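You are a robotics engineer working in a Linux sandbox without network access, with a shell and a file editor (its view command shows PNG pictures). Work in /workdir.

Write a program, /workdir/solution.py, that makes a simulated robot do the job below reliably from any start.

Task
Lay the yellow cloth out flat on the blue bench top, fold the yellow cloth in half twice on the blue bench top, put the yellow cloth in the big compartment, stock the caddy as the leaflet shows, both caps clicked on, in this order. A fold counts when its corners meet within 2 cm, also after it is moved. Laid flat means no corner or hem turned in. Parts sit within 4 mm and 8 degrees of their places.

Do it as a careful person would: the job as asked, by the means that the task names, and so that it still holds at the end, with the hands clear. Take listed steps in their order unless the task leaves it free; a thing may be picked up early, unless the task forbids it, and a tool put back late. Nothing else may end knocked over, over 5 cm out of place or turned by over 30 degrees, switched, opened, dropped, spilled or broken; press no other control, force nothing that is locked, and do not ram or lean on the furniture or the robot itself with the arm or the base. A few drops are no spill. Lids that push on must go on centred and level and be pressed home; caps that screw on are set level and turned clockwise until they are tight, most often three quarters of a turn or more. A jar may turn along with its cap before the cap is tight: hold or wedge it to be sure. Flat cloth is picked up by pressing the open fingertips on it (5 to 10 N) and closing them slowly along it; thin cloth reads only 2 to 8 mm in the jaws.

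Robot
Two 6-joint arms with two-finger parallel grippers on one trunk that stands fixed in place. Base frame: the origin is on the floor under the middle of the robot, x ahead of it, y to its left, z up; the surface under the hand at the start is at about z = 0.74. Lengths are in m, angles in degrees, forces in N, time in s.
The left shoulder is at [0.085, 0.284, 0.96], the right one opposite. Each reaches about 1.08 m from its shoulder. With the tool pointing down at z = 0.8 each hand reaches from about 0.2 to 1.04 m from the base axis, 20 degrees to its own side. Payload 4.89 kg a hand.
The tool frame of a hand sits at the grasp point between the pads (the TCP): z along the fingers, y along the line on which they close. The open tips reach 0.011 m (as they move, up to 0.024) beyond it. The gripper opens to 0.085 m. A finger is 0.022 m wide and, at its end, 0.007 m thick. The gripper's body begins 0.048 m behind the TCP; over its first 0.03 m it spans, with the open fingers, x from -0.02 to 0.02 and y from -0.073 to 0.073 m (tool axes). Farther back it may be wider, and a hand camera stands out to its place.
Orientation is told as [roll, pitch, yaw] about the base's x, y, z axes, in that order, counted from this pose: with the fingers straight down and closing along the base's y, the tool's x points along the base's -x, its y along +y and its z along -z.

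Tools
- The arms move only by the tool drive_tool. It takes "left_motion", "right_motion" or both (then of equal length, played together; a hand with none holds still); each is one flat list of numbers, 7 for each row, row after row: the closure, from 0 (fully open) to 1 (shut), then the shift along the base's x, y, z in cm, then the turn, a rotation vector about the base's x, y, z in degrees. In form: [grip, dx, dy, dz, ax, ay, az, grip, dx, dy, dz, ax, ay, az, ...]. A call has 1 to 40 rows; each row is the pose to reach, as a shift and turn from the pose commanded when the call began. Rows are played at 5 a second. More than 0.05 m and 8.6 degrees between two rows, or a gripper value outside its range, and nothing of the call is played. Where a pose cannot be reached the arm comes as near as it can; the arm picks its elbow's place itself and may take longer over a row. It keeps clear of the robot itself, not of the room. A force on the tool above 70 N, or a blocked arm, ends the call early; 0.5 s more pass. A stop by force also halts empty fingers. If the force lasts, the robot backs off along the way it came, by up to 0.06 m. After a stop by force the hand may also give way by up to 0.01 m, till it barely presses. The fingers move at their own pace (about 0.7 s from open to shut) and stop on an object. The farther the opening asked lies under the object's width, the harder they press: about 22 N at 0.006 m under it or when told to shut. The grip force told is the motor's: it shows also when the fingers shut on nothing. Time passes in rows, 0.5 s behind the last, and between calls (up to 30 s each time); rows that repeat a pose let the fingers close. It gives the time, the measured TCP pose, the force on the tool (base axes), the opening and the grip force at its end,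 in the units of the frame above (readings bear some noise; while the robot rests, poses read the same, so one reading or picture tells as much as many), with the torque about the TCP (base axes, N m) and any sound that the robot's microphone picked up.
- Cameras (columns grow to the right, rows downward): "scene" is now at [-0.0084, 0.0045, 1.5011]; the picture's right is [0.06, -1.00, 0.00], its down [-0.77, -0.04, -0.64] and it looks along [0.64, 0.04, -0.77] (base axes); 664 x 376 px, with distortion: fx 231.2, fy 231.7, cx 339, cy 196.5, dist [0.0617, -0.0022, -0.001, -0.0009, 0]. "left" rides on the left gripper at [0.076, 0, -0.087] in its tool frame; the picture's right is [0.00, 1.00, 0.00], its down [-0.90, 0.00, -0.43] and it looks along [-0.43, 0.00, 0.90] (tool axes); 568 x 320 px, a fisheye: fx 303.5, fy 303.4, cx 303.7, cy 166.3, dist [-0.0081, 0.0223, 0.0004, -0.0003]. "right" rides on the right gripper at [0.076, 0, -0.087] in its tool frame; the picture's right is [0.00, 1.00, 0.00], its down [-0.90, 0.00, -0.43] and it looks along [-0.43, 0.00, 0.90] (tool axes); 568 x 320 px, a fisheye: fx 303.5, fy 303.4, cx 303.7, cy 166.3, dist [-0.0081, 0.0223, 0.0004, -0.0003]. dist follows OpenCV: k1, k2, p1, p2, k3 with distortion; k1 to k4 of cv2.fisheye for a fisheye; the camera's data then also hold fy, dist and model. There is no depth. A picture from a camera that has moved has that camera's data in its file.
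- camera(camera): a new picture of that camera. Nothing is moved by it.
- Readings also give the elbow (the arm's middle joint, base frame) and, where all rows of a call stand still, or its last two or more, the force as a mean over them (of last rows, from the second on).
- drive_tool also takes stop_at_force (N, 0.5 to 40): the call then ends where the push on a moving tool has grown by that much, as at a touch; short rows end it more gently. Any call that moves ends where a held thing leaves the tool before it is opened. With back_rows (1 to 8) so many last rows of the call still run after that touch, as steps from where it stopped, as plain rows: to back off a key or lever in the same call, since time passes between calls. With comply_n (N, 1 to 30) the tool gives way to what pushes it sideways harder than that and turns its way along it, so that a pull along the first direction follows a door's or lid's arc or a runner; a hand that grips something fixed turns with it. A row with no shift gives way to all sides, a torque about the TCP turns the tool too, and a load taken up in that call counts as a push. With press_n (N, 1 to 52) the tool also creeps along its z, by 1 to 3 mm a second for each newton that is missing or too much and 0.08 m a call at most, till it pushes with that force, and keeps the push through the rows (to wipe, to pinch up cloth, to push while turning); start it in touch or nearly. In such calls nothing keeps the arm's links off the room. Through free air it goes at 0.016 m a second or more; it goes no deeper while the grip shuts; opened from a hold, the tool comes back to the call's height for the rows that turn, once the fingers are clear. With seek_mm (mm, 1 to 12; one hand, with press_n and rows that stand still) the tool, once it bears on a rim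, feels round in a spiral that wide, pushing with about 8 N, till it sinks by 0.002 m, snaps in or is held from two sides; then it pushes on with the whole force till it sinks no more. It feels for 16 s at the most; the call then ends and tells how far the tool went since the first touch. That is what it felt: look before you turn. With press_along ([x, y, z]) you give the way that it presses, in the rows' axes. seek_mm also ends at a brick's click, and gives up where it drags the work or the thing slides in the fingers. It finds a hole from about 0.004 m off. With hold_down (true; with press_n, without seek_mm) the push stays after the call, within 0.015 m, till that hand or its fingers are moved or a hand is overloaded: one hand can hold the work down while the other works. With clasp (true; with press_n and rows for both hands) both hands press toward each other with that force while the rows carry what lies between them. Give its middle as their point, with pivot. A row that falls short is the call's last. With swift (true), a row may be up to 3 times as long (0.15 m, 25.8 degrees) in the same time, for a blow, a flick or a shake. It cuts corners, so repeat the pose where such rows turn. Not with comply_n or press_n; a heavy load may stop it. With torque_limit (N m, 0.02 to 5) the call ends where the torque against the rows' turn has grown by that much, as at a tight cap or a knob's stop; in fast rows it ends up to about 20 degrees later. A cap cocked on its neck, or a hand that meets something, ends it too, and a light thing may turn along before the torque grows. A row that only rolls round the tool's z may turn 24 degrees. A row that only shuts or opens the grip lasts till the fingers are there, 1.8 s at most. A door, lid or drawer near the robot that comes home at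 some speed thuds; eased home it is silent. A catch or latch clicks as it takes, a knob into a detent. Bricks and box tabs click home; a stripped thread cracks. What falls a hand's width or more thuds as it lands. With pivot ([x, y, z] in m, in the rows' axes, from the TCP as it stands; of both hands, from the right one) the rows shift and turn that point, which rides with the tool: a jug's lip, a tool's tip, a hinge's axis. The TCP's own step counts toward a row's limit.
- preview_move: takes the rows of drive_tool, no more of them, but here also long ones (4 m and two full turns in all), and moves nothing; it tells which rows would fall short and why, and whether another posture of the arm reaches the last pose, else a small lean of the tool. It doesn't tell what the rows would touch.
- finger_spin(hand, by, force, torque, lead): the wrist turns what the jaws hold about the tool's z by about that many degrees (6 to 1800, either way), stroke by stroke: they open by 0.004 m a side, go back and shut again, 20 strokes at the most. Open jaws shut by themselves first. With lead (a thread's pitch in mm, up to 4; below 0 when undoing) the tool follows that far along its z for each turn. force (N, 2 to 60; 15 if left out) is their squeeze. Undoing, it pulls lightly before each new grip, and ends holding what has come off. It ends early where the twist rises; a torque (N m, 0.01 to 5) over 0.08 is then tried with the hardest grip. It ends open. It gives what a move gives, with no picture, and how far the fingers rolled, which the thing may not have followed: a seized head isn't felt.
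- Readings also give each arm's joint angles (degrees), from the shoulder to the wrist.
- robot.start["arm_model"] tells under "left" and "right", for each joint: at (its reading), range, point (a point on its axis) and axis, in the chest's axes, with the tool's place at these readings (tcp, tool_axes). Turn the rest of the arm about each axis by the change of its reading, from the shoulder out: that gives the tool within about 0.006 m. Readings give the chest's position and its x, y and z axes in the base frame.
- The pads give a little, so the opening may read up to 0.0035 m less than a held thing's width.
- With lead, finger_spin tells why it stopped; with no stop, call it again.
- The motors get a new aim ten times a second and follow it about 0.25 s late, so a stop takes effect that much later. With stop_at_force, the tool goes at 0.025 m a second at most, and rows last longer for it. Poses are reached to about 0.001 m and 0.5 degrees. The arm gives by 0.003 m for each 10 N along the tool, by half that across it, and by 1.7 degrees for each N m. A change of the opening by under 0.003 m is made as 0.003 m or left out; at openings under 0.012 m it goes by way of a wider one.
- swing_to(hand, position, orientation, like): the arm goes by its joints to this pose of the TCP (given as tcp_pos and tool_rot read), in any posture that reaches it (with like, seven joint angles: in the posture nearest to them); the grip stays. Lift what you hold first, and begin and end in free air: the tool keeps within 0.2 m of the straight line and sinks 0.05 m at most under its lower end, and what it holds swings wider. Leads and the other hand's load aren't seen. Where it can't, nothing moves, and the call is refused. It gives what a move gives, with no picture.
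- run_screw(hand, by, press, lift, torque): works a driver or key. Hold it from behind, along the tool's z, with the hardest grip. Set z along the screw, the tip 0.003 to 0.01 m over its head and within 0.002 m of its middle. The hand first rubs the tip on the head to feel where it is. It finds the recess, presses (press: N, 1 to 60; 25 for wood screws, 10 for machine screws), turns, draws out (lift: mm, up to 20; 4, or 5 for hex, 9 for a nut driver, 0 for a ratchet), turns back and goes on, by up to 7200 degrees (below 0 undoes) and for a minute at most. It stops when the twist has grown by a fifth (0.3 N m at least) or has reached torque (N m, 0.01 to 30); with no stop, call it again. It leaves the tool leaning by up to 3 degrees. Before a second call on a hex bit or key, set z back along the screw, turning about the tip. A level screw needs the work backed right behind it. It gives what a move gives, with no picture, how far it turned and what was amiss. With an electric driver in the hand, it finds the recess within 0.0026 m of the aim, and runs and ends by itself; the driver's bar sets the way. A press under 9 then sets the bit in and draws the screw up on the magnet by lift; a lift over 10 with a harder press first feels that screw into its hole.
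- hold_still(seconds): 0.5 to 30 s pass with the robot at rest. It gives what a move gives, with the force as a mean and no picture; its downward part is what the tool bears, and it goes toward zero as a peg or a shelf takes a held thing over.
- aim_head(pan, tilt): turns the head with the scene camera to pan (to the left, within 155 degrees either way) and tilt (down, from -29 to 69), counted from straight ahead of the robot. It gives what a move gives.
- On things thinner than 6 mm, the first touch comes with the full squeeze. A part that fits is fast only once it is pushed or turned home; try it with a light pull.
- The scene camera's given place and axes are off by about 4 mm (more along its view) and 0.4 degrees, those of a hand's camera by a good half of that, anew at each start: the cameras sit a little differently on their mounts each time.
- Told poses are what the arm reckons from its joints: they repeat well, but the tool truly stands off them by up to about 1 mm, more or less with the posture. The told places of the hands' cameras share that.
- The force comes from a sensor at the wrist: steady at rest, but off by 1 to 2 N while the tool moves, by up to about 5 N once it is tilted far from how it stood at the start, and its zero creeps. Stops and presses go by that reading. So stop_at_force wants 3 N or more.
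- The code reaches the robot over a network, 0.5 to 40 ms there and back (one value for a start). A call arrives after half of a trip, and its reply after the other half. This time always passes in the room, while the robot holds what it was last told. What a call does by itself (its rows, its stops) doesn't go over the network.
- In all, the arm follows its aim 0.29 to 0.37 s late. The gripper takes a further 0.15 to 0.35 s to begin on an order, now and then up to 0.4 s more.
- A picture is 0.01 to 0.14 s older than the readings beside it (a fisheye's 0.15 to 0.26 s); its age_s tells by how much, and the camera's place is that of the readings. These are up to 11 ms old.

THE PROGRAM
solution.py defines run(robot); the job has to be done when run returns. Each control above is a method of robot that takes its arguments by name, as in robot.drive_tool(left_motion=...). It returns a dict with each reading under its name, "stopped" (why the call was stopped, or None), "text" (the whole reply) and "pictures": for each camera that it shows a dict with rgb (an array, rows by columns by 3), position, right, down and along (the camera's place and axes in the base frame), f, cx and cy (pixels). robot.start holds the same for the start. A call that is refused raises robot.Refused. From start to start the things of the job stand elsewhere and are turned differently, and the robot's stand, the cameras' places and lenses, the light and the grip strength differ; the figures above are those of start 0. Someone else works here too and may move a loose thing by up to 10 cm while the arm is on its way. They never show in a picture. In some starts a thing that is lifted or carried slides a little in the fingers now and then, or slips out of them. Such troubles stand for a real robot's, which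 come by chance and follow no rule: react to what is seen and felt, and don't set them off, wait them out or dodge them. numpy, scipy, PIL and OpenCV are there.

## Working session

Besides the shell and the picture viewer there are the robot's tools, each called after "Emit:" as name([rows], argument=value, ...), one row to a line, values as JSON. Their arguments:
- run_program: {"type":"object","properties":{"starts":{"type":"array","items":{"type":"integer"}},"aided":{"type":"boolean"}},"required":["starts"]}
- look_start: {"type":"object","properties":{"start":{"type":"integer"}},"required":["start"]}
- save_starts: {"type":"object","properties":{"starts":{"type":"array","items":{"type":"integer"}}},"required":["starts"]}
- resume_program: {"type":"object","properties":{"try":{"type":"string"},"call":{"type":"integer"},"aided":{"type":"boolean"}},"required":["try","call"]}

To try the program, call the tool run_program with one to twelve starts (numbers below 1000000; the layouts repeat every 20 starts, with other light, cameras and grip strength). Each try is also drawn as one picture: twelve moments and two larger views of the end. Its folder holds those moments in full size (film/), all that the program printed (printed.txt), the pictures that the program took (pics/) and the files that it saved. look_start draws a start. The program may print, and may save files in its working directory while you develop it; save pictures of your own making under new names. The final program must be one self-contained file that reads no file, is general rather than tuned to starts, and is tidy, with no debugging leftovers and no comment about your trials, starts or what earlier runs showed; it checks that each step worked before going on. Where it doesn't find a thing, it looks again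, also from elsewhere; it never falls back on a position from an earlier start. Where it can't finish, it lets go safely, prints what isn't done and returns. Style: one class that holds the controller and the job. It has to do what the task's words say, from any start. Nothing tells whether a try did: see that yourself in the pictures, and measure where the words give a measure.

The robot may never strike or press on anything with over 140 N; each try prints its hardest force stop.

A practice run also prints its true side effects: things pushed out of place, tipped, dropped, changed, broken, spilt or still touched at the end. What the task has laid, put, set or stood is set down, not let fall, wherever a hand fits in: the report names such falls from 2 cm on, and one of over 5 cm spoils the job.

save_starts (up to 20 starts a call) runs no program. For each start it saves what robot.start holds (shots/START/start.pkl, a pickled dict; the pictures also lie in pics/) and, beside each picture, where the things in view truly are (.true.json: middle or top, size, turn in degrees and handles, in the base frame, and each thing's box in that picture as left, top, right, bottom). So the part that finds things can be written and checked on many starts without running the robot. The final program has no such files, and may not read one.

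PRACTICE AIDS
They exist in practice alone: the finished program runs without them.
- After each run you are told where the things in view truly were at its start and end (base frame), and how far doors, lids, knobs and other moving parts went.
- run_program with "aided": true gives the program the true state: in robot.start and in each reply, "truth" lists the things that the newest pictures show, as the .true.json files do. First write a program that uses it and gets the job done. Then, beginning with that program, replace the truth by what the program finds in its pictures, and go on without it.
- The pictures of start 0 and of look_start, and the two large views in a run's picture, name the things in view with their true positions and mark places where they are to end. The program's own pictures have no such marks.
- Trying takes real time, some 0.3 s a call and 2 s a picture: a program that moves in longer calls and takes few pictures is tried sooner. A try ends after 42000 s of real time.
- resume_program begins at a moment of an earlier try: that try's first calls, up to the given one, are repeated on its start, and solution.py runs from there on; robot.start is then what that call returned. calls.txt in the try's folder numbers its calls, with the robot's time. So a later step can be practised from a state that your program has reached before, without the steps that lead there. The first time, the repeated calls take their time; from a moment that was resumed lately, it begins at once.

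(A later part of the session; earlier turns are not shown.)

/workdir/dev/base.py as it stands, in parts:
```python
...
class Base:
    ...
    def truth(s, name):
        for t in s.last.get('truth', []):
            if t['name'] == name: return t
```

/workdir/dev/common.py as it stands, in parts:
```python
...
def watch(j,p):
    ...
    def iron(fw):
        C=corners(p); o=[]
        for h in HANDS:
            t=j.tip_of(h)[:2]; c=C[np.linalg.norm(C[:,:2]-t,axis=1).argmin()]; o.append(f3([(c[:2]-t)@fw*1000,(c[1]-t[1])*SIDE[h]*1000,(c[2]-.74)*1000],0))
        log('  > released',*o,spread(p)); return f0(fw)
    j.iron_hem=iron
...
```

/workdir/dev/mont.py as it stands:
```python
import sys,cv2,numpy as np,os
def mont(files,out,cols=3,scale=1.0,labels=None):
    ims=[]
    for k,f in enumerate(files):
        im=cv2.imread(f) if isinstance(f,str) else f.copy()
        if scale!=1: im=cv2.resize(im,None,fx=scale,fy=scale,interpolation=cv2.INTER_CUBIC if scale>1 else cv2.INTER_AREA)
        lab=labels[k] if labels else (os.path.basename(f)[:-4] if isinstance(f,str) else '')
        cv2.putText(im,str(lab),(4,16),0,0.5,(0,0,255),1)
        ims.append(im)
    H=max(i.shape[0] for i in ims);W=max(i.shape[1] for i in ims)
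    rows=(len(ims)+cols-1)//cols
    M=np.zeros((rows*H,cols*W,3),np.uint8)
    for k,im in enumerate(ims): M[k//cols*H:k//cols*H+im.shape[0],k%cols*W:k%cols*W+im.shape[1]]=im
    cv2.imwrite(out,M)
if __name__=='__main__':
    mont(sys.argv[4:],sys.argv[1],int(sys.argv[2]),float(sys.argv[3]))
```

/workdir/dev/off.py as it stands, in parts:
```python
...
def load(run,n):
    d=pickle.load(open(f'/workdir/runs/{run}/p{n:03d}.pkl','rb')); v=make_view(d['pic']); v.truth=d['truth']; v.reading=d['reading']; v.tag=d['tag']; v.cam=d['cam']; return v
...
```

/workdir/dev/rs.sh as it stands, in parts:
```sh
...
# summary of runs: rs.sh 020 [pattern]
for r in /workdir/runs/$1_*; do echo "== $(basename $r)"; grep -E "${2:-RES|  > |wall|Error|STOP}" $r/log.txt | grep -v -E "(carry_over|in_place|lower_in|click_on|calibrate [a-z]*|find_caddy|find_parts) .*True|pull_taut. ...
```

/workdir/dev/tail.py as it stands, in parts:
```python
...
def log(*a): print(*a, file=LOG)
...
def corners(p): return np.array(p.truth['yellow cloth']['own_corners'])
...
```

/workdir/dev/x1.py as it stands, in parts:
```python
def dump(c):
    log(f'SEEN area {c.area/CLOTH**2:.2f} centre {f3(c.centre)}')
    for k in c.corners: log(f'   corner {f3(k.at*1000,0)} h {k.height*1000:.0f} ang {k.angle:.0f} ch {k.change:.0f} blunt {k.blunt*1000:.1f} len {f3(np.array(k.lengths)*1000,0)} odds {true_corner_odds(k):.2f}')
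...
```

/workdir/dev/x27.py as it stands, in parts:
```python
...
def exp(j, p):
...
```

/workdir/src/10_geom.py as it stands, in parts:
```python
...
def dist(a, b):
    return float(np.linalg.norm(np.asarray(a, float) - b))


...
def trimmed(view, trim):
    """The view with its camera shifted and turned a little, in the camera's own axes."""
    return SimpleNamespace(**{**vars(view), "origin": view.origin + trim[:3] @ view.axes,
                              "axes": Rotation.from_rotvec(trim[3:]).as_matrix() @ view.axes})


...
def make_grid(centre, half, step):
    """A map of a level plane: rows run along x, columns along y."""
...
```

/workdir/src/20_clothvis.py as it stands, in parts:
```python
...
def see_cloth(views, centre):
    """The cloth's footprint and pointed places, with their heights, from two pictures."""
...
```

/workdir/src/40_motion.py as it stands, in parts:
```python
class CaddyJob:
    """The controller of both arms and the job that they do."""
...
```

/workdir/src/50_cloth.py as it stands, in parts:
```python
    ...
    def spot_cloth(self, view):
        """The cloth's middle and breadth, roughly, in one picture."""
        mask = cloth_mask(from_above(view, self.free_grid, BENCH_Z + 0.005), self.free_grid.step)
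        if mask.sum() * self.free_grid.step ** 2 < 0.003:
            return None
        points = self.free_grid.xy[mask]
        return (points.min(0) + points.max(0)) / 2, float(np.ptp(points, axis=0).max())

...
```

```bash
cd /workdir; for r in runs/040_* runs/028_*; do grep -E "survey_cloth -> (0\.9[3-9]|1\.)" $r/log.txt | sed "s/.*survey_cloth ->/${r#runs/}/; s/_start/ /" ; done | cut -c1-130; cat dev/cv.py
```

```text
040 80 1.00 [299 294 290 293] wavy 2.0 blunt 3.6 | [294 421 297 292 412 295] z[1 6 3 1] open 0.99
040 81 0.95 [286 299 299 265] wavy 6.2 blunt 5.0 | [283 415 290 290 403 294] z[1 1 1 1] open 0.95
040 81 1.00 [293 295 292 294] wavy 2.2 blunt 5.1 | [289 417 294 292 407 290] z[1 2 3 9] open 0.98
040 82 0.94 [294 262 295 294] wavy 5.2 blunt 11.0 | [291 375 290 232 401 286] z[8 1 11 1] open 0.93
040 82 1.01 [299 297 296 292] wavy 1.4 blunt 4.1 | [292 418 295 288 410 296] z[4 1 1 2] open 0.99
040 83 1.00 [296 295 295 292] wavy 2.8 blunt 2.6 | [296 419 296 296 416 293] z[6 2 1 2] open 1.00
040 84 0.99 [301 289 288 295] wavy 9.4 blunt 27.3 | [298 417 254 293 353 253] z[3 1 9 1] open 0.97
040 84 1.00 [295 294 297 297] wavy 9.0 blunt 28.8 | [297 419 263 295 366 261] z[4 1 1 1] open 0.98
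040 84 1.00 [300 295 293 294] wavy 8.8 blunt 27.1 | [297 419 266 297 368 258] z[3 1 1 3] open 1.00
040 84 1.01 [295 296 297 295] wavy 2.3 blunt 11.0 | [296 419 281 297 408 295] z[3 1 2 1] open 0.99
040 86 0.98 [296 275 294 301] wavy 7.9 blunt 8.0 | [285 408 293 272 398 290] z[13 5 9 1] open 0.97
040 86 1.01 [297 296 290 297] wavy 2.2 blunt 5.0 | [293 414 294 293 412 288] z[6 3 8 1] open 0.98
040 87 0.98 [284 297 286 292] wavy 11.8 blunt 3.2 | [294 419 284 297 405 290] z[1 1 1 1] open 0.97
040 87 1.01 [294 293 300 293] wavy 3.5 blunt 7.0 | [292 418 292 294 410 293] z[2 1 3 1] open 0.99
040 88 0.99 [295 295 298 289] wavy 11.4 blunt 28.8 | [265 417 288 267 368 294] z[5 26 1 5] open 1.00
040 88 0.98 [297 292 293 286] wavy 5.5 blunt 15.7 | [281 397 296 270 391 270] z[5 28 1 5] open 0.96
040 88 0.97 [295 273 296 291] wavy 9.9 blunt 15.0 | [279 409 281 278 390 294] z[1 29 3 5] open 0.94
040 88 0.98 [299 289 295 289] wavy 10.6 blunt 18.5 | [272 404 293 272 383 280] z[5 28 1 5] open 0.98
040 88 1.00 [287 297 292 299] wavy 8.9 blunt 13.8 | [279 417 292 281 391 293] z[4 28 1 5] open 0.99
040 88 1.01 [296 291 298 295] wavy 4.1 blunt 8.0 | [286 416 294 286 403 294] z[6 22 1 5] open 1.00
040 89 0.96 [291 288 289 288] wavy 4.9 blunt 6.8 | [288 412 287 285 401 289] z[2 2 4 21] open 0.96
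040 90 0.98 [295 293 292 281] wavy 8.9 blunt 2.8 | [292 420 293 295 409 293] z[1 1 3 1] open 0.97
040 90 0.98 [296 299 290 278] wavy 3.1 blunt 6.7 | [295 414 294 296 408 278] z[1 1 4 1] open 0.97
040 90 1.00 [293 294 292 297] wavy 1.3 blunt 4.8 | [294 418 293 294 409 288] z[1 1 12 1] open 0.99
028 60 0.99 [296 289 291 297] wavy 1.2 blunt 10.4 u 1.89 | [285 412 272 288 385 282] z[16 17 1 1] open 0.98
028 60 0.99 [295 296 292 294] wavy 2.0 blunt 16.5 u 3.00 | [281 411 270 285 379 282] z[15 10 1 1] open 0.99
028 60 0.93 [268 284 301 286] wavy 5.4 blunt 19.9 u 3.62 | [282 402 272 276 383 280] z[14 10 2 8] open 0.93
028 60 0.99 [290 298 297 289] wavy 1.7 blunt 16.7 u 3.03 | [283 417 284 285 386 284] z[1 9 1 1] open 0.98
028 64 0.93 [293 273 275 294] wavy 6.0 blunt 5.7 u 2.36 | [296 410 286 268 392 285] z[1 1 13 4] open 0.93
028 64 1.00 [298 296 290 292] wavy 1.3 blunt 3.2 u 0.92 | [298 418 294 293 414 291] z[1 1 11 3] open 1.00
028 65 0.99 [293 300 294 284] wavy 3.0 blunt 3.8 u 1.80 | [296 420 291 293 409 293] z[1 1 3 1] open 0.99
028 65 1.01 [297 295 297 294] wavy 1.7 blunt 3.2 u 0.59 | [293 421 296 294 414 297] z[3 1 1 1] open 1.00
028 66 1.01 [298 297 291 295] wavy 1.6 blunt 2.8 u 0.69 | [295 419 296 295 417 296] z[5 6 4 1] open 0.99
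028 68 1.01 [294 294 294 297] wavy 1.5 blunt 1.7 u 0.39 | [296 421 295 294 416 298] z[6 2 1 1] open 1.00
028 72 0.99 [289 296 293 291] wavy 3.5 blunt 6.6 u 1.20 | [288 406 289 294 412 288] z[18 1 7 5] open 0.98
028 72 0.99 [292 288 296 296] wavy 2.4 blunt 9.6 u 1.75 | [289 409 286 296 408 285] z[17 1 6 5] open 0.98
028 72 1.00 [297 298 290 290] wavy 2.1 blunt 7.0 u 1.27 | [286 410 287 293 408 291] z[17 1 5 6] open 0.99
028 73 1.00 [296 293 292 298] wavy 3.0 blunt 5.1 u 0.93 | [282 410 291 294 413 296] z[7 5 1 1] open 1.00
028 76 1.00 [295 295 293 295] wavy 6.9 blunt 7.8 u 1.43 | [290 418 282 296 400 289] z[6 1 7 8] open 0.99
028 76 0.98 [301 293 273 299] wavy 6.2 blunt 9.1 u 3.06 | [280 417 284 291 390 287] z[6 1 10 9] open 0.99
028 76 0.95 [297 277 295 279] wavy 6.7 blunt 15.9 u 2.89 | [295 400 261 264 380 282] z[1 1 8 1] open 0.94
028 76 0.94 [297 274 297 274] wavy 3.0 blunt 12.2 u 2.59 | [282 400 260 279 383 286] z[1 1 9 15] open 0.93
028 79 0.98 [277 295 299 295] wavy 4.7 blunt 7.6 u 2.39 | [293 419 265 290 388 295] z[5 1 2 1] open 0.96
028 79 1.01 [292 296 300 294] wavy 3.1 blunt 10.6 u 1.93 | [294 421 281 297 405 297] z[6 1 3 1] open 1.00
028 79 1.01 [298 296 295 297] wavy 1.3 blunt 4.9 u 0.90 | [292 421 295 295 409 292] z[3 1 4 6] open 1.00
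# cv.py RUN... : corner close-ups of nearly flat surveys
exec(open('/workdir/dev/off.py').read())
rows=[]; lo=float(os.environ.get('LO',.93))
for d in sorted(sum([glob.glob(f'/workdir/runs/{a}*') for a in sys.argv[1:]],[])):
    run=os.path.basename(d); last=None
    for l in open(d+'/log.txt'):
        if 'camera right' in l and 'view_cloth' in l: last=int(l.split()[0][1:])
        if '> survey_cloth' in l and last:
            v=load(run,last); t=v.truth['yellow cloth']; n=last; last=None
            if t['lies_open']<lo: continue
            C=np.array(t['own_corners']); ims=[]; w=l.split('->')[1].split('|')[0].replace('wavy','w').replace('blunt','b')
            for c in C:
                g=make_grid(c[:2]+.012*unit(C[:,:2].mean(0)-c[:2]),.035,.07/84); im=bgr(from_above(v,g,.743)[::-1,::-1]); q=tuple(int(x) for x in (np.array(g.shape)-1-(c[:2]-g.corner)/g.step)[::-1]); cv2.circle(im,q,1,(0,0,255),-1); cv2.putText(im,'%.0f'%(1000*(c[2]-.74)),(32,46),0,.4,(0,0,200),1); ims.append(im)
            im=np.vstack([np.zeros((14,340,3),np.uint8),np.hstack(ims+[np.zeros((84,4,3),np.uint8)])]); cv2.putText(im,f'{run[9:]}#{n}{w[5:]}',(0,10),0,.36,(255,255,255),1); rows.append(im)
n=4; rows+=[rows[0]*0]*(-len(rows)%n)
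cv2.imwrite('/workdir/tmp/a.png',np.vstack([np.hstack(rows[i:i+n]) for i in range(0,len(rows),n)]))
```

```bash
cd /workdir; python3 dev/cv.py 040
```

```text
(no output)
```

View /workdir/tmp/a.png

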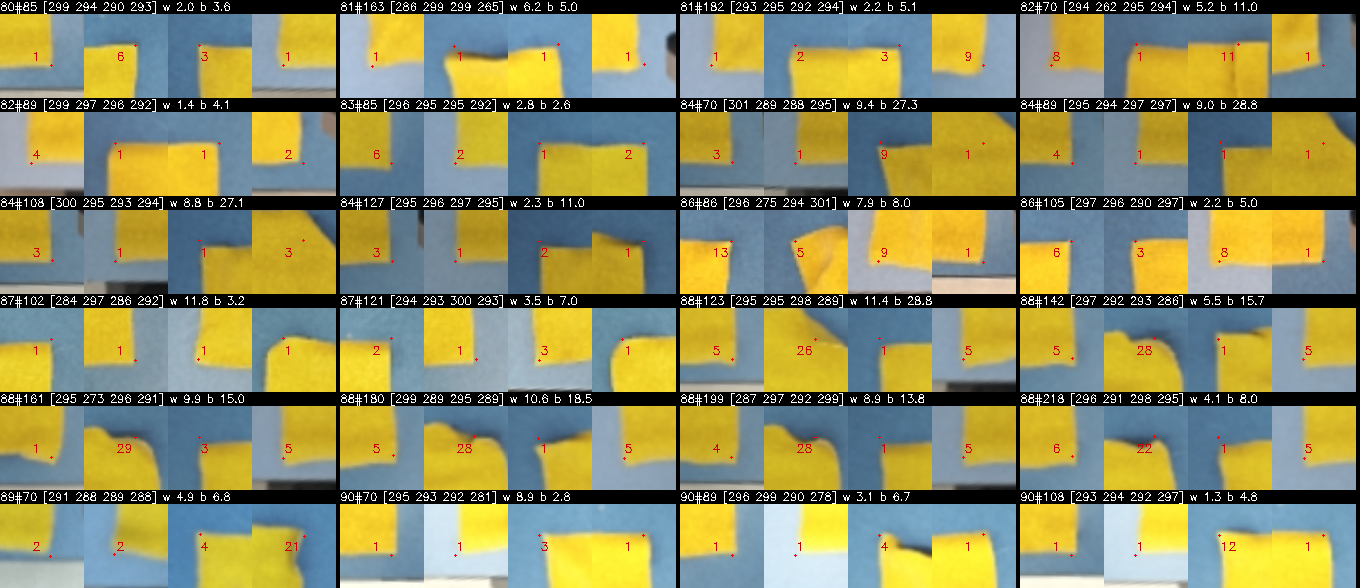

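```bash
cd /workdir; for s in 81 82 84 86 87 88 89 90; do echo "== $s"; grep -E "  > (survey|choose_hold|shake|released)|RES flat" runs/040_start$s/log.txt | sed '/RES flat/,$d' | sed 's/  > //; s/survey_cloth ->/S/; s/choose_hold ->/   P/; s/released/      rel/' | awk '/^S/{ if ($2>0.6) on=1 } on' | sed -E 's/^(S [0-9.]+) \[[^]]*\]/\1/; s/(rel \[[^]]*\] \[[^]]*\]).*/\1/; s/ open.*//' | cut -c1-100; done
```

```text
== 81
S 0.65 wavy 15.4 blunt 10.2 | [219 344 287 236 331 213] z[1 1 21 1]
   P c0+34(5) c3+34(5) whole near
S 0.65 wavy 15.6 blunt 10.0 | [219 344 287 236 331 213] z[1 1 21 1]
   P c0+34(5) c3+36(5) whole near
S 0.65 wavy 15.2 blunt 10.3 | [219 344 287 236 331 213] z[1 1 21 1]
   P c1+33(1) c2+28(1) whole far
S 0.65 wavy 16.0 blunt 9.9 | [219 344 287 236 331 213] z[1 1 21 1]
   P c1+18(-54) c2+19(13) far
S 0.64 | [145 363 294 240 253 204] z[1 1 29 1]
   P c0+29(-52) c3+32(54) near
S 0.87 wavy 6.4 blunt 7.3 | [282 398 272 284 389 275] z[1 3 1 1]
   P c1+33(-93) c2+34(87) whole far
      rel [9 30 3] [25 30 7]
S 0.95 wavy 6.2 blunt 5.0 | [283 415 290 290 403 294] z[1 1 1 1]
   P c0+36(-85) c3+36(-85) whole near
      rel [17 32 5] [17 19 13]
S 1.00 wavy 2.2 blunt 5.1 | [289 417 294 292 407 290] z[1 2 3 9]
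== 82
S 0.75 wavy 11.0 blunt 16.9 | [280 338 182 232 332 250] z[1 1 6 1]
   P c1+19(-95) c2+15(85) whole far
      rel [20 6 1] [15 -4 16]
S 0.94 wavy 5.2 blunt 11.0 | [291 375 290 232 401 286] z[8 1 11 1]
   P c0+27(-91) c3+31(-91) whole near
      rel [23 21 8] [24 25 3]
S 1.01 wavy 1.4 blunt 4.1 | [292 418 295 288 410 296] z[4 1 1 2]
== 84
S 0.90 wavy 10.4 blunt 17.4 | [294 399 204 273 321 260] z[7 1 21 1]
   P c1+30(-88) c0+31(-88) whole near
      rel [14 25 1] [18 29 3]
S 0.99 wavy 9.4 blunt 27.3 | [298 417 254 293 353 253] z[3 1 9 1]
   P c2+35(-92) c3+30(-92) whole far
      rel [23 29 4] [-12 26 1]
S 1.00 wavy 9.0 blunt 28.8 | [297 419 263 295 366 261] z[4 1 1 1]
   P c1+32(-91) c0+34(-91) whole near
      rel [15 27 1] [23 30 5]
S 1.00 wavy 8.8 blunt 27.1 | [297 419 266 297 368 258] z[3 1 1 3]
   P c2+33(-90) c3+17(-90) whole far
      rel [27 22 4] [14 41 1]
S 1.01 wavy 2.3 blunt 11.0 | [296 419 281 297 408 295] z[3 1 2 1]
== 86
S 0.77 wavy 9.6 blunt 8.8 | [249 354 284 228 343 229] z[24 1 1 2]
   P c2+29(-101) c3+28(79) whole near
      rel [15 75 8] [23 22 3]
S 0.98 wavy 7.9 blunt 8.0 | [285 408 293 272 398 290] z[13 5 9 1]
   P c1+37(-91) c0+35(-91) whole far
      rel [22 33 7] [28 34 7]
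S 1.01 wavy 2.2 blunt 5.0 | [293 414 294 293 412 288] z[6 3 8 1]
== 87
S 0.66 | [169 356 232 294 330 292] z[8 1 1 2]
   P c2+26(-29) c1+28(-102) near
S 0.86 wavy 17.1 blunt 6.3 | [287 403 294 249 381 280] z[8 1 1 4]
   P c3+37(-90) c0+29(-90) whole far
      rel [13 9 1] [18 20 1]
S 0.98 wavy 11.8 blunt 3.2 | [294 419 284 297 405 290] z[1 1 1 1]
   P c2+34(-92) c1+34(-92) whole near
      rel [17 20 14] [16 27 1]
S 1.01 wavy 3.5 blunt 7.0 | [292 418 292 294 410 293] z[2 1 3 1]
== 88
S 0.68 wavy 13.8 blunt 13.7 | [249 375 250 204 293 251] z[1 3 5 8]
   P c1+56(-142) c0+29(-43) far
S 0.72 wavy 3.7 blunt 7.0 | [225 339 281 240 318 179] z[17 3 1 9]
   P c2+30(-88) c3+29(92) whole near
      rel [21 -25 1] [21 20 11]
S 0.80 wavy 3.0 blunt 2.1 | [224 348 295 273 347 180] z[6 2 1 9]
   P c2+49(-1) c1+9(-1) whole far
      rel [-27 28 4] [14 -8 1]
S 0.81 wavy 2.2 blunt 4.1 | [225 345 291 258 333 178] z[6 1 1 10]
   P c3+32(-88) c0+32(-88) whole near
      rel [15 29 3] [17 27 2]
S 0.99 wavy 11.4 blunt 28.8 | [265 417 288 267 368 294] z[5 26 1 5]
   P c2+31(-91) c1+29(-91) whole far
      rel [13 24 1] [23 26 24]
S 0.98 wavy 5.5 blunt 15.7 | [281 397 296 270 391 270] z[5 28 1 5]
   P c3+34(-89) c0+30(-89) whole near
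      rel [23 27 6] [16 23 1]
S 0.97 wavy 9.9 blunt 15.0 | [279 409 281 278 390 294] z[1 29 3 5]
   P c2+33(-91) c1+13(-91) whole far
      rel [13 28 1] [19 2 31]
S 0.98 wavy 10.6 blunt 18.5 | [272 404 293 272 383 280] z[5 28 1 5]
   P c3+33(-84) c0+28(-84) whole near
      rel [18 25 5] [21 22 6]
S 1.00 wavy 8.9 blunt 13.8 | [279 417 292 281 391 293] z[4 28 1 5]
   P c2+35(-91) c1+13(-91) whole far
      rel [12 28 1] [16 2 30]
S 1.01 wavy 4.1 blunt 8.0 | [286 416 294 286 403 294] z[6 22 1 5]
== 89
S 0.73 wavy 11.3 blunt 13.5 | [288 367 235 229 365 279] z[1 1 1 22]
   P c1+29(-87) c0+36(-87) whole near
      rel [10 26 1] [21 34 4]
S 0.96 wavy 4.9 blunt 6.8 | [288 412 287 285 401 289] z[2 2 4 21]
== 90
S 0.87 wavy 7.3 blunt 9.9 | [297 389 281 233 389 289] z[5 1 4 1]
   P c1+27(-97) c0+31(83) whole near
      rel [9 18 1] [25 20 9]
S 0.98 wavy 8.9 blunt 2.8 | [292 420 293 295 409 293] z[1 1 3 1]
   P c2+35(-90) c3+32(-90) whole far
      rel [19 29 2] [12 29 1]
S 0.98 wavy 3.1 blunt 6.7 | [295 414 294 296 408 278] z[1 1 4 1]
   P c1+34(-89) c0+32(-89) whole near
      rel [15 29 2] [26 22 1]
S 1.00 wavy 1.3 blunt 4.8 | [294 418 293 294 409 288] z[1 1 12 1]
```

```bash
cd /workdir; cat > dev/e11.py <<'EOF'
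# collect all surveys (views + truth) of full runs into tmp/surveys.pkl with corner features
exec(open('/workdir/dev/off.py').read())
import re
from multiprocessing import Pool
odds0=true_corner_odds
class F(float): pass
def true_corner_odds(a,b,h):
    o=F(odds0(a,b,h)); o.f=dict(angle=(a.angle+b.angle)/2,da=abs(a.angle-b.angle),blunt=(a.blunt+b.blunt)/2,h=h,lmin=np.maximum(a.lengths,b.lengths).min(),lmax=np.maximum(a.lengths,b.lengths).max()); return o
def one(d):
    run=os.path.basename(d); L=open(d+'/log.txt').read().split('\n'); out=[]
    fits=[[np.array(x.split(),float) for x in re.findall(r'\[([^\]]*)\]',l)] for l in L if '.. fit_caddy' in l]
    if len(fits)<3: return out
    j=CaddyJob.__new__(CaddyJob); j.free_grid=make_grid((0.7,0),(0.55,0.8),0.004); last=[]; k=0
    for l in L:
        if 'RES flat' in l or 'fold_once' in l: break
        if 'camera right' in l and 'view_cloth' in l: last.append(int(l.split()[0][1:]))
        if '> survey_cloth' in l and len(last)>1:
            V=[trimmed(load(run,n),fits[2][1]/1000) for n in last[-2:]]; n=last[-1]; last=[]
            s=j.spot_cloth(V[0]); c=s and see_cloth(V,s[0])
            if not c: continue
            C=np.array(V[1].truth['yellow cloth']['own_corners']); k+=1
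            for q in c.corners:
                far=np.linalg.norm(c.edge-c.centre,axis=1).max()
                out.append(dict(run=run,n=n,k=k,spread=c.spread,odds=float(q.odds),f=getattr(q.odds,'f',None),d=np.linalg.norm(C[:,:2]-q.at,axis=1).min(),r=dist(q.at,c.centre),rel=dist(q.at,c.centre)/far,
                    fill=c.mask[np.linalg.norm(c.grid.xy-q.at,axis=-1)<.05].mean()*360))
    return out
ds=sorted(sum([glob.glob('/workdir/runs/%s_*'%r) for r in ('020','021','028','040')],[]))
with Pool(os.cpu_count()) as P: R=sum(P.map(one,ds),[])
pickle.dump(R,open('/workdir/tmp/corners.pkl','wb')); print(len(R))
EOF
nproc; time python3 dev/e11.py
cat > dev/e12.py <<'EOF'
import pickle,numpy as np
R=[r for r in pickle.load(open('/workdir/tmp/corners.pkl','rb')) if r['spread']<.75 and r['k']>1]
def tab(R,key,bins):
    print(' '.join('%g-%g:%d/%d'%(a,b,sum(r['d']<.013 for r in R if a<=key(r)<b),sum(a<=key(r)<b for r in R)) for a,b in zip(bins,bins[1:])))
M=[r for r in R if r['f']]; U=[r for r in R if not r['f']]
print('odds');tab(M,lambda r:r['odds'],[0,.02,.1,.2,.4,.6,.8,1.1])
print('angle');tab(M,lambda r:r['f']['angle'],[0,40,50,60,70,80,90,100,110,120,140,360])
print('rel');tab(M,lambda r:r['rel'],[0,.5,.6,.7,.8,.9,.97,1.1]);tab(U,lambda r:r['rel'],[0,.5,.6,.7,.8,.9,.97,1.1])
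print('r');tab(R,lambda r:r['r'],[0,.08,.1,.12,.14,.16,.18,.2,.3])
print('fill');tab(M,lambda r:r['fill'],[0,40,50,60,70,80,90,100,110,120,140,360]);tab(U,lambda r:r['fill'],[0,40,50,60,70,80,90,100,110,120,140,360])
print('blunt');tab(M,lambda r:r['f']['blunt']*1000,[0,1,1.5,2,2.5,3,4,6,100])
print('h');tab(M,lambda r:r['f']['h']*1000,[-10,0,2,4,6,10,15,25,100])
print('lmin');tab(M,lambda r:r['f']['lmin']*1000,[0,13,16,20,30,50,100,400]);print('lmax');tab(M,lambda r:r['f']['lmax']*1000,[0,13,16,20,30,50,100,400])
EOF
python3 dev/e12.py
```

```text
2
2308
odds
0-0.02:48/80 0.02-0.1:34/81 0.1-0.2:20/82 0.2-0.4:36/99 0.4-0.6:27/72 0.6-0.8:40/67 0.8-1.1:100/124
angle
0-40:15/15 40-50:15/16 50-60:18/21 60-70:25/43 70-80:27/53 80-90:82/114 90-100:73/145 100-110:32/72 110-120:13/75 120-140:4/45 140-360:1/6
rel
0-0.5:3/9 0.5-0.6:25/40 0.6-0.7:14/43 0.7-0.8:19/63 0.8-0.9:60/138 0.9-0.97:68/138 0.97-1.1:116/174
0-0.5:2/21 0.5-0.6:1/42 0.6-0.7:10/83 0.7-0.8:1/89 0.8-0.9:9/85 0.9-0.97:6/29 0.97-1.1:8/22
r
0-0.08:1/12 0.08-0.1:25/107 0.1-0.12:29/133 0.12-0.14:40/176 0.14-0.16:61/224 0.16-0.18:103/213 0.18-0.2:70/96 0.2-0.3:13/15
fill
0-40:0/0 40-50:8/9 50-60:18/22 60-70:29/38 70-80:28/38 80-90:72/95 90-100:75/126 100-110:28/71 110-120:12/61 120-140:17/69 140-360:18/76
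0-40:0/8 40-50:0/4 50-60:0/1 60-70:2/3 70-80:3/5 80-90:1/18 90-100:13/20 100-110:3/19 110-120:3/15 120-140:4/83 140-360:8/195
blunt
0-1:18/62 1-1.5:22/82 1.5-2:53/106 2-2.5:77/133 2.5-3:50/88 3-4:34/65 4-6:34/50 6-100:17/19
h
-10-0:66/82 0-2:53/69 2-4:40/56 4-6:29/42 6-10:38/102 10-15:37/109 15-25:26/100 25-100:16/45
lmin
0-13:8/20 13-16:23/50 16-20:22/50 20-30:67/166 30-50:84/160 50-100:56/91 100-400:45/68
lmax
0-13:0/0 13-16:0/5 16-20:6/11 20-30:32/79 30-50:82/175 50-100:68/131 100-400:117/204
real	1m26.315s
user	2m15.006s
sys	0m22.678s
```

```bash
cd /workdir; cat > dev/e13.py <<'EOF'
import pickle,numpy as np,itertools
from scipy import optimize
A=pickle.load(open('/workdir/tmp/corners.pkl','rb'))
R=[r for r in A if r['f'] and r['spread']<.9]
y=np.array([r['d']<.013 for r in R],float); first=np.array([r['k']==1 for r in R]); print(len(R),first.sum(),y.mean())
g=lambda k:np.array([r['f'][k] if k in r['f'] else r[k] for r in R])
F=dict(angle=(g('angle')-90)/10,h=np.clip(g('h')*1000,0,12)/10,h2=np.clip(g('h')*1000,12,50)/10,r=g('r')*10,fill=np.clip(g('fill'),0,130)/10,blunt=np.clip(g('blunt')*1000,0,5),da=np.clip(g('da'),0,30)/10,lmin=np.log(g('lmin')),lmax=np.log(g('lmax')),sq=np.clip(np.abs(g('angle')-90),0,25)/10,obt=np.maximum(g('angle')-95,0)/10,spread=g('spread'))
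def fit(ks):
    X=np.stack([np.ones(len(R))]+[F[k] for k in ks],1)
    f=lambda w:np.mean(np.logaddexp(0,X@w)-y*(X@w))
    w=optimize.minimize(f,np.zeros(X.shape[1])).x; p=1/(1+np.exp(-X@w)); return f(w),w,p
ks=[]
for _ in range(7):
    k=min((k for k in F if k not in ks),key=lambda k:fit(ks+[k])[0]); ks.append(k); l,w,p=fit(ks); print(ks,round(l,3),np.round(w,2),'acc',np.mean((p>.5)==y).round(3),np.mean(((p>.5)==y)[first]).round(3))
print('old',np.mean((g('odds')>.45)==y),np.mean(((g('odds')>.45)==y)[first]))
for ks in (['angle','h'],['angle','h','lmin'],['angle','h','blunt'],['angle','h','r']):
    l,w,p=fit(ks); print(ks,round(l,3),np.round(w,2),'acc',np.mean((p>.5)==y).round(3),np.mean(((p>.5)==y)[first]).round(3))
EOF
python3 dev/e13.py
```

```text
1157 236 0.5592048401037165
['fill'] 0.583 [ 5.24 -0.49] acc 0.71 0.746
['fill', 'h'] 0.544 [ 5.47 -0.43 -1.35] acc 0.731 0.758
['fill', 'h', 'angle'] 0.517 [ 3.54 -0.19 -1.8  -0.37] acc 0.758 0.792
['fill', 'h', 'angle', 'blunt'] 0.511 [ 4.45 -0.19 -1.69 -0.55 -0.41] acc 0.767 0.792
['fill', 'h', 'angle', 'blunt', 'lmax'] 0.509 [ 4.2  -0.2  -1.75 -0.57 -0.44 -0.16] acc 0.754 0.771
['fill', 'h', 'angle', 'blunt', 'lmax', 'spread'] 0.509 [ 3.89 -0.2  -1.74 -0.57 -0.45 -0.21  0.39] acc 0.761 0.792
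['fill', 'h', 'angle', 'blunt', 'lmax', 'spread', 'r'] 0.505 [ 6.13 -0.31 -1.63 -0.56 -0.45 -0.21  2.05 -1.37] acc 0.762 0.801
old 0.6266205704407951 0.6652542372881356
['angle', 'h'] 0.524 [ 1.78 -0.49 -2.04] acc 0.765 0.788
['angle', 'h', 'lmin'] 0.524 [ 1.71 -0.49 -2.05 -0.02] acc 0.761 0.788
['angle', 'h', 'blunt'] 0.518 [ 2.68 -0.68 -1.93 -0.41] acc 0.756 0.767
['angle', 'h', 'r'] 0.524 [ 1.71 -0.49 -2.04  0.04] acc 0.764 0.788
```

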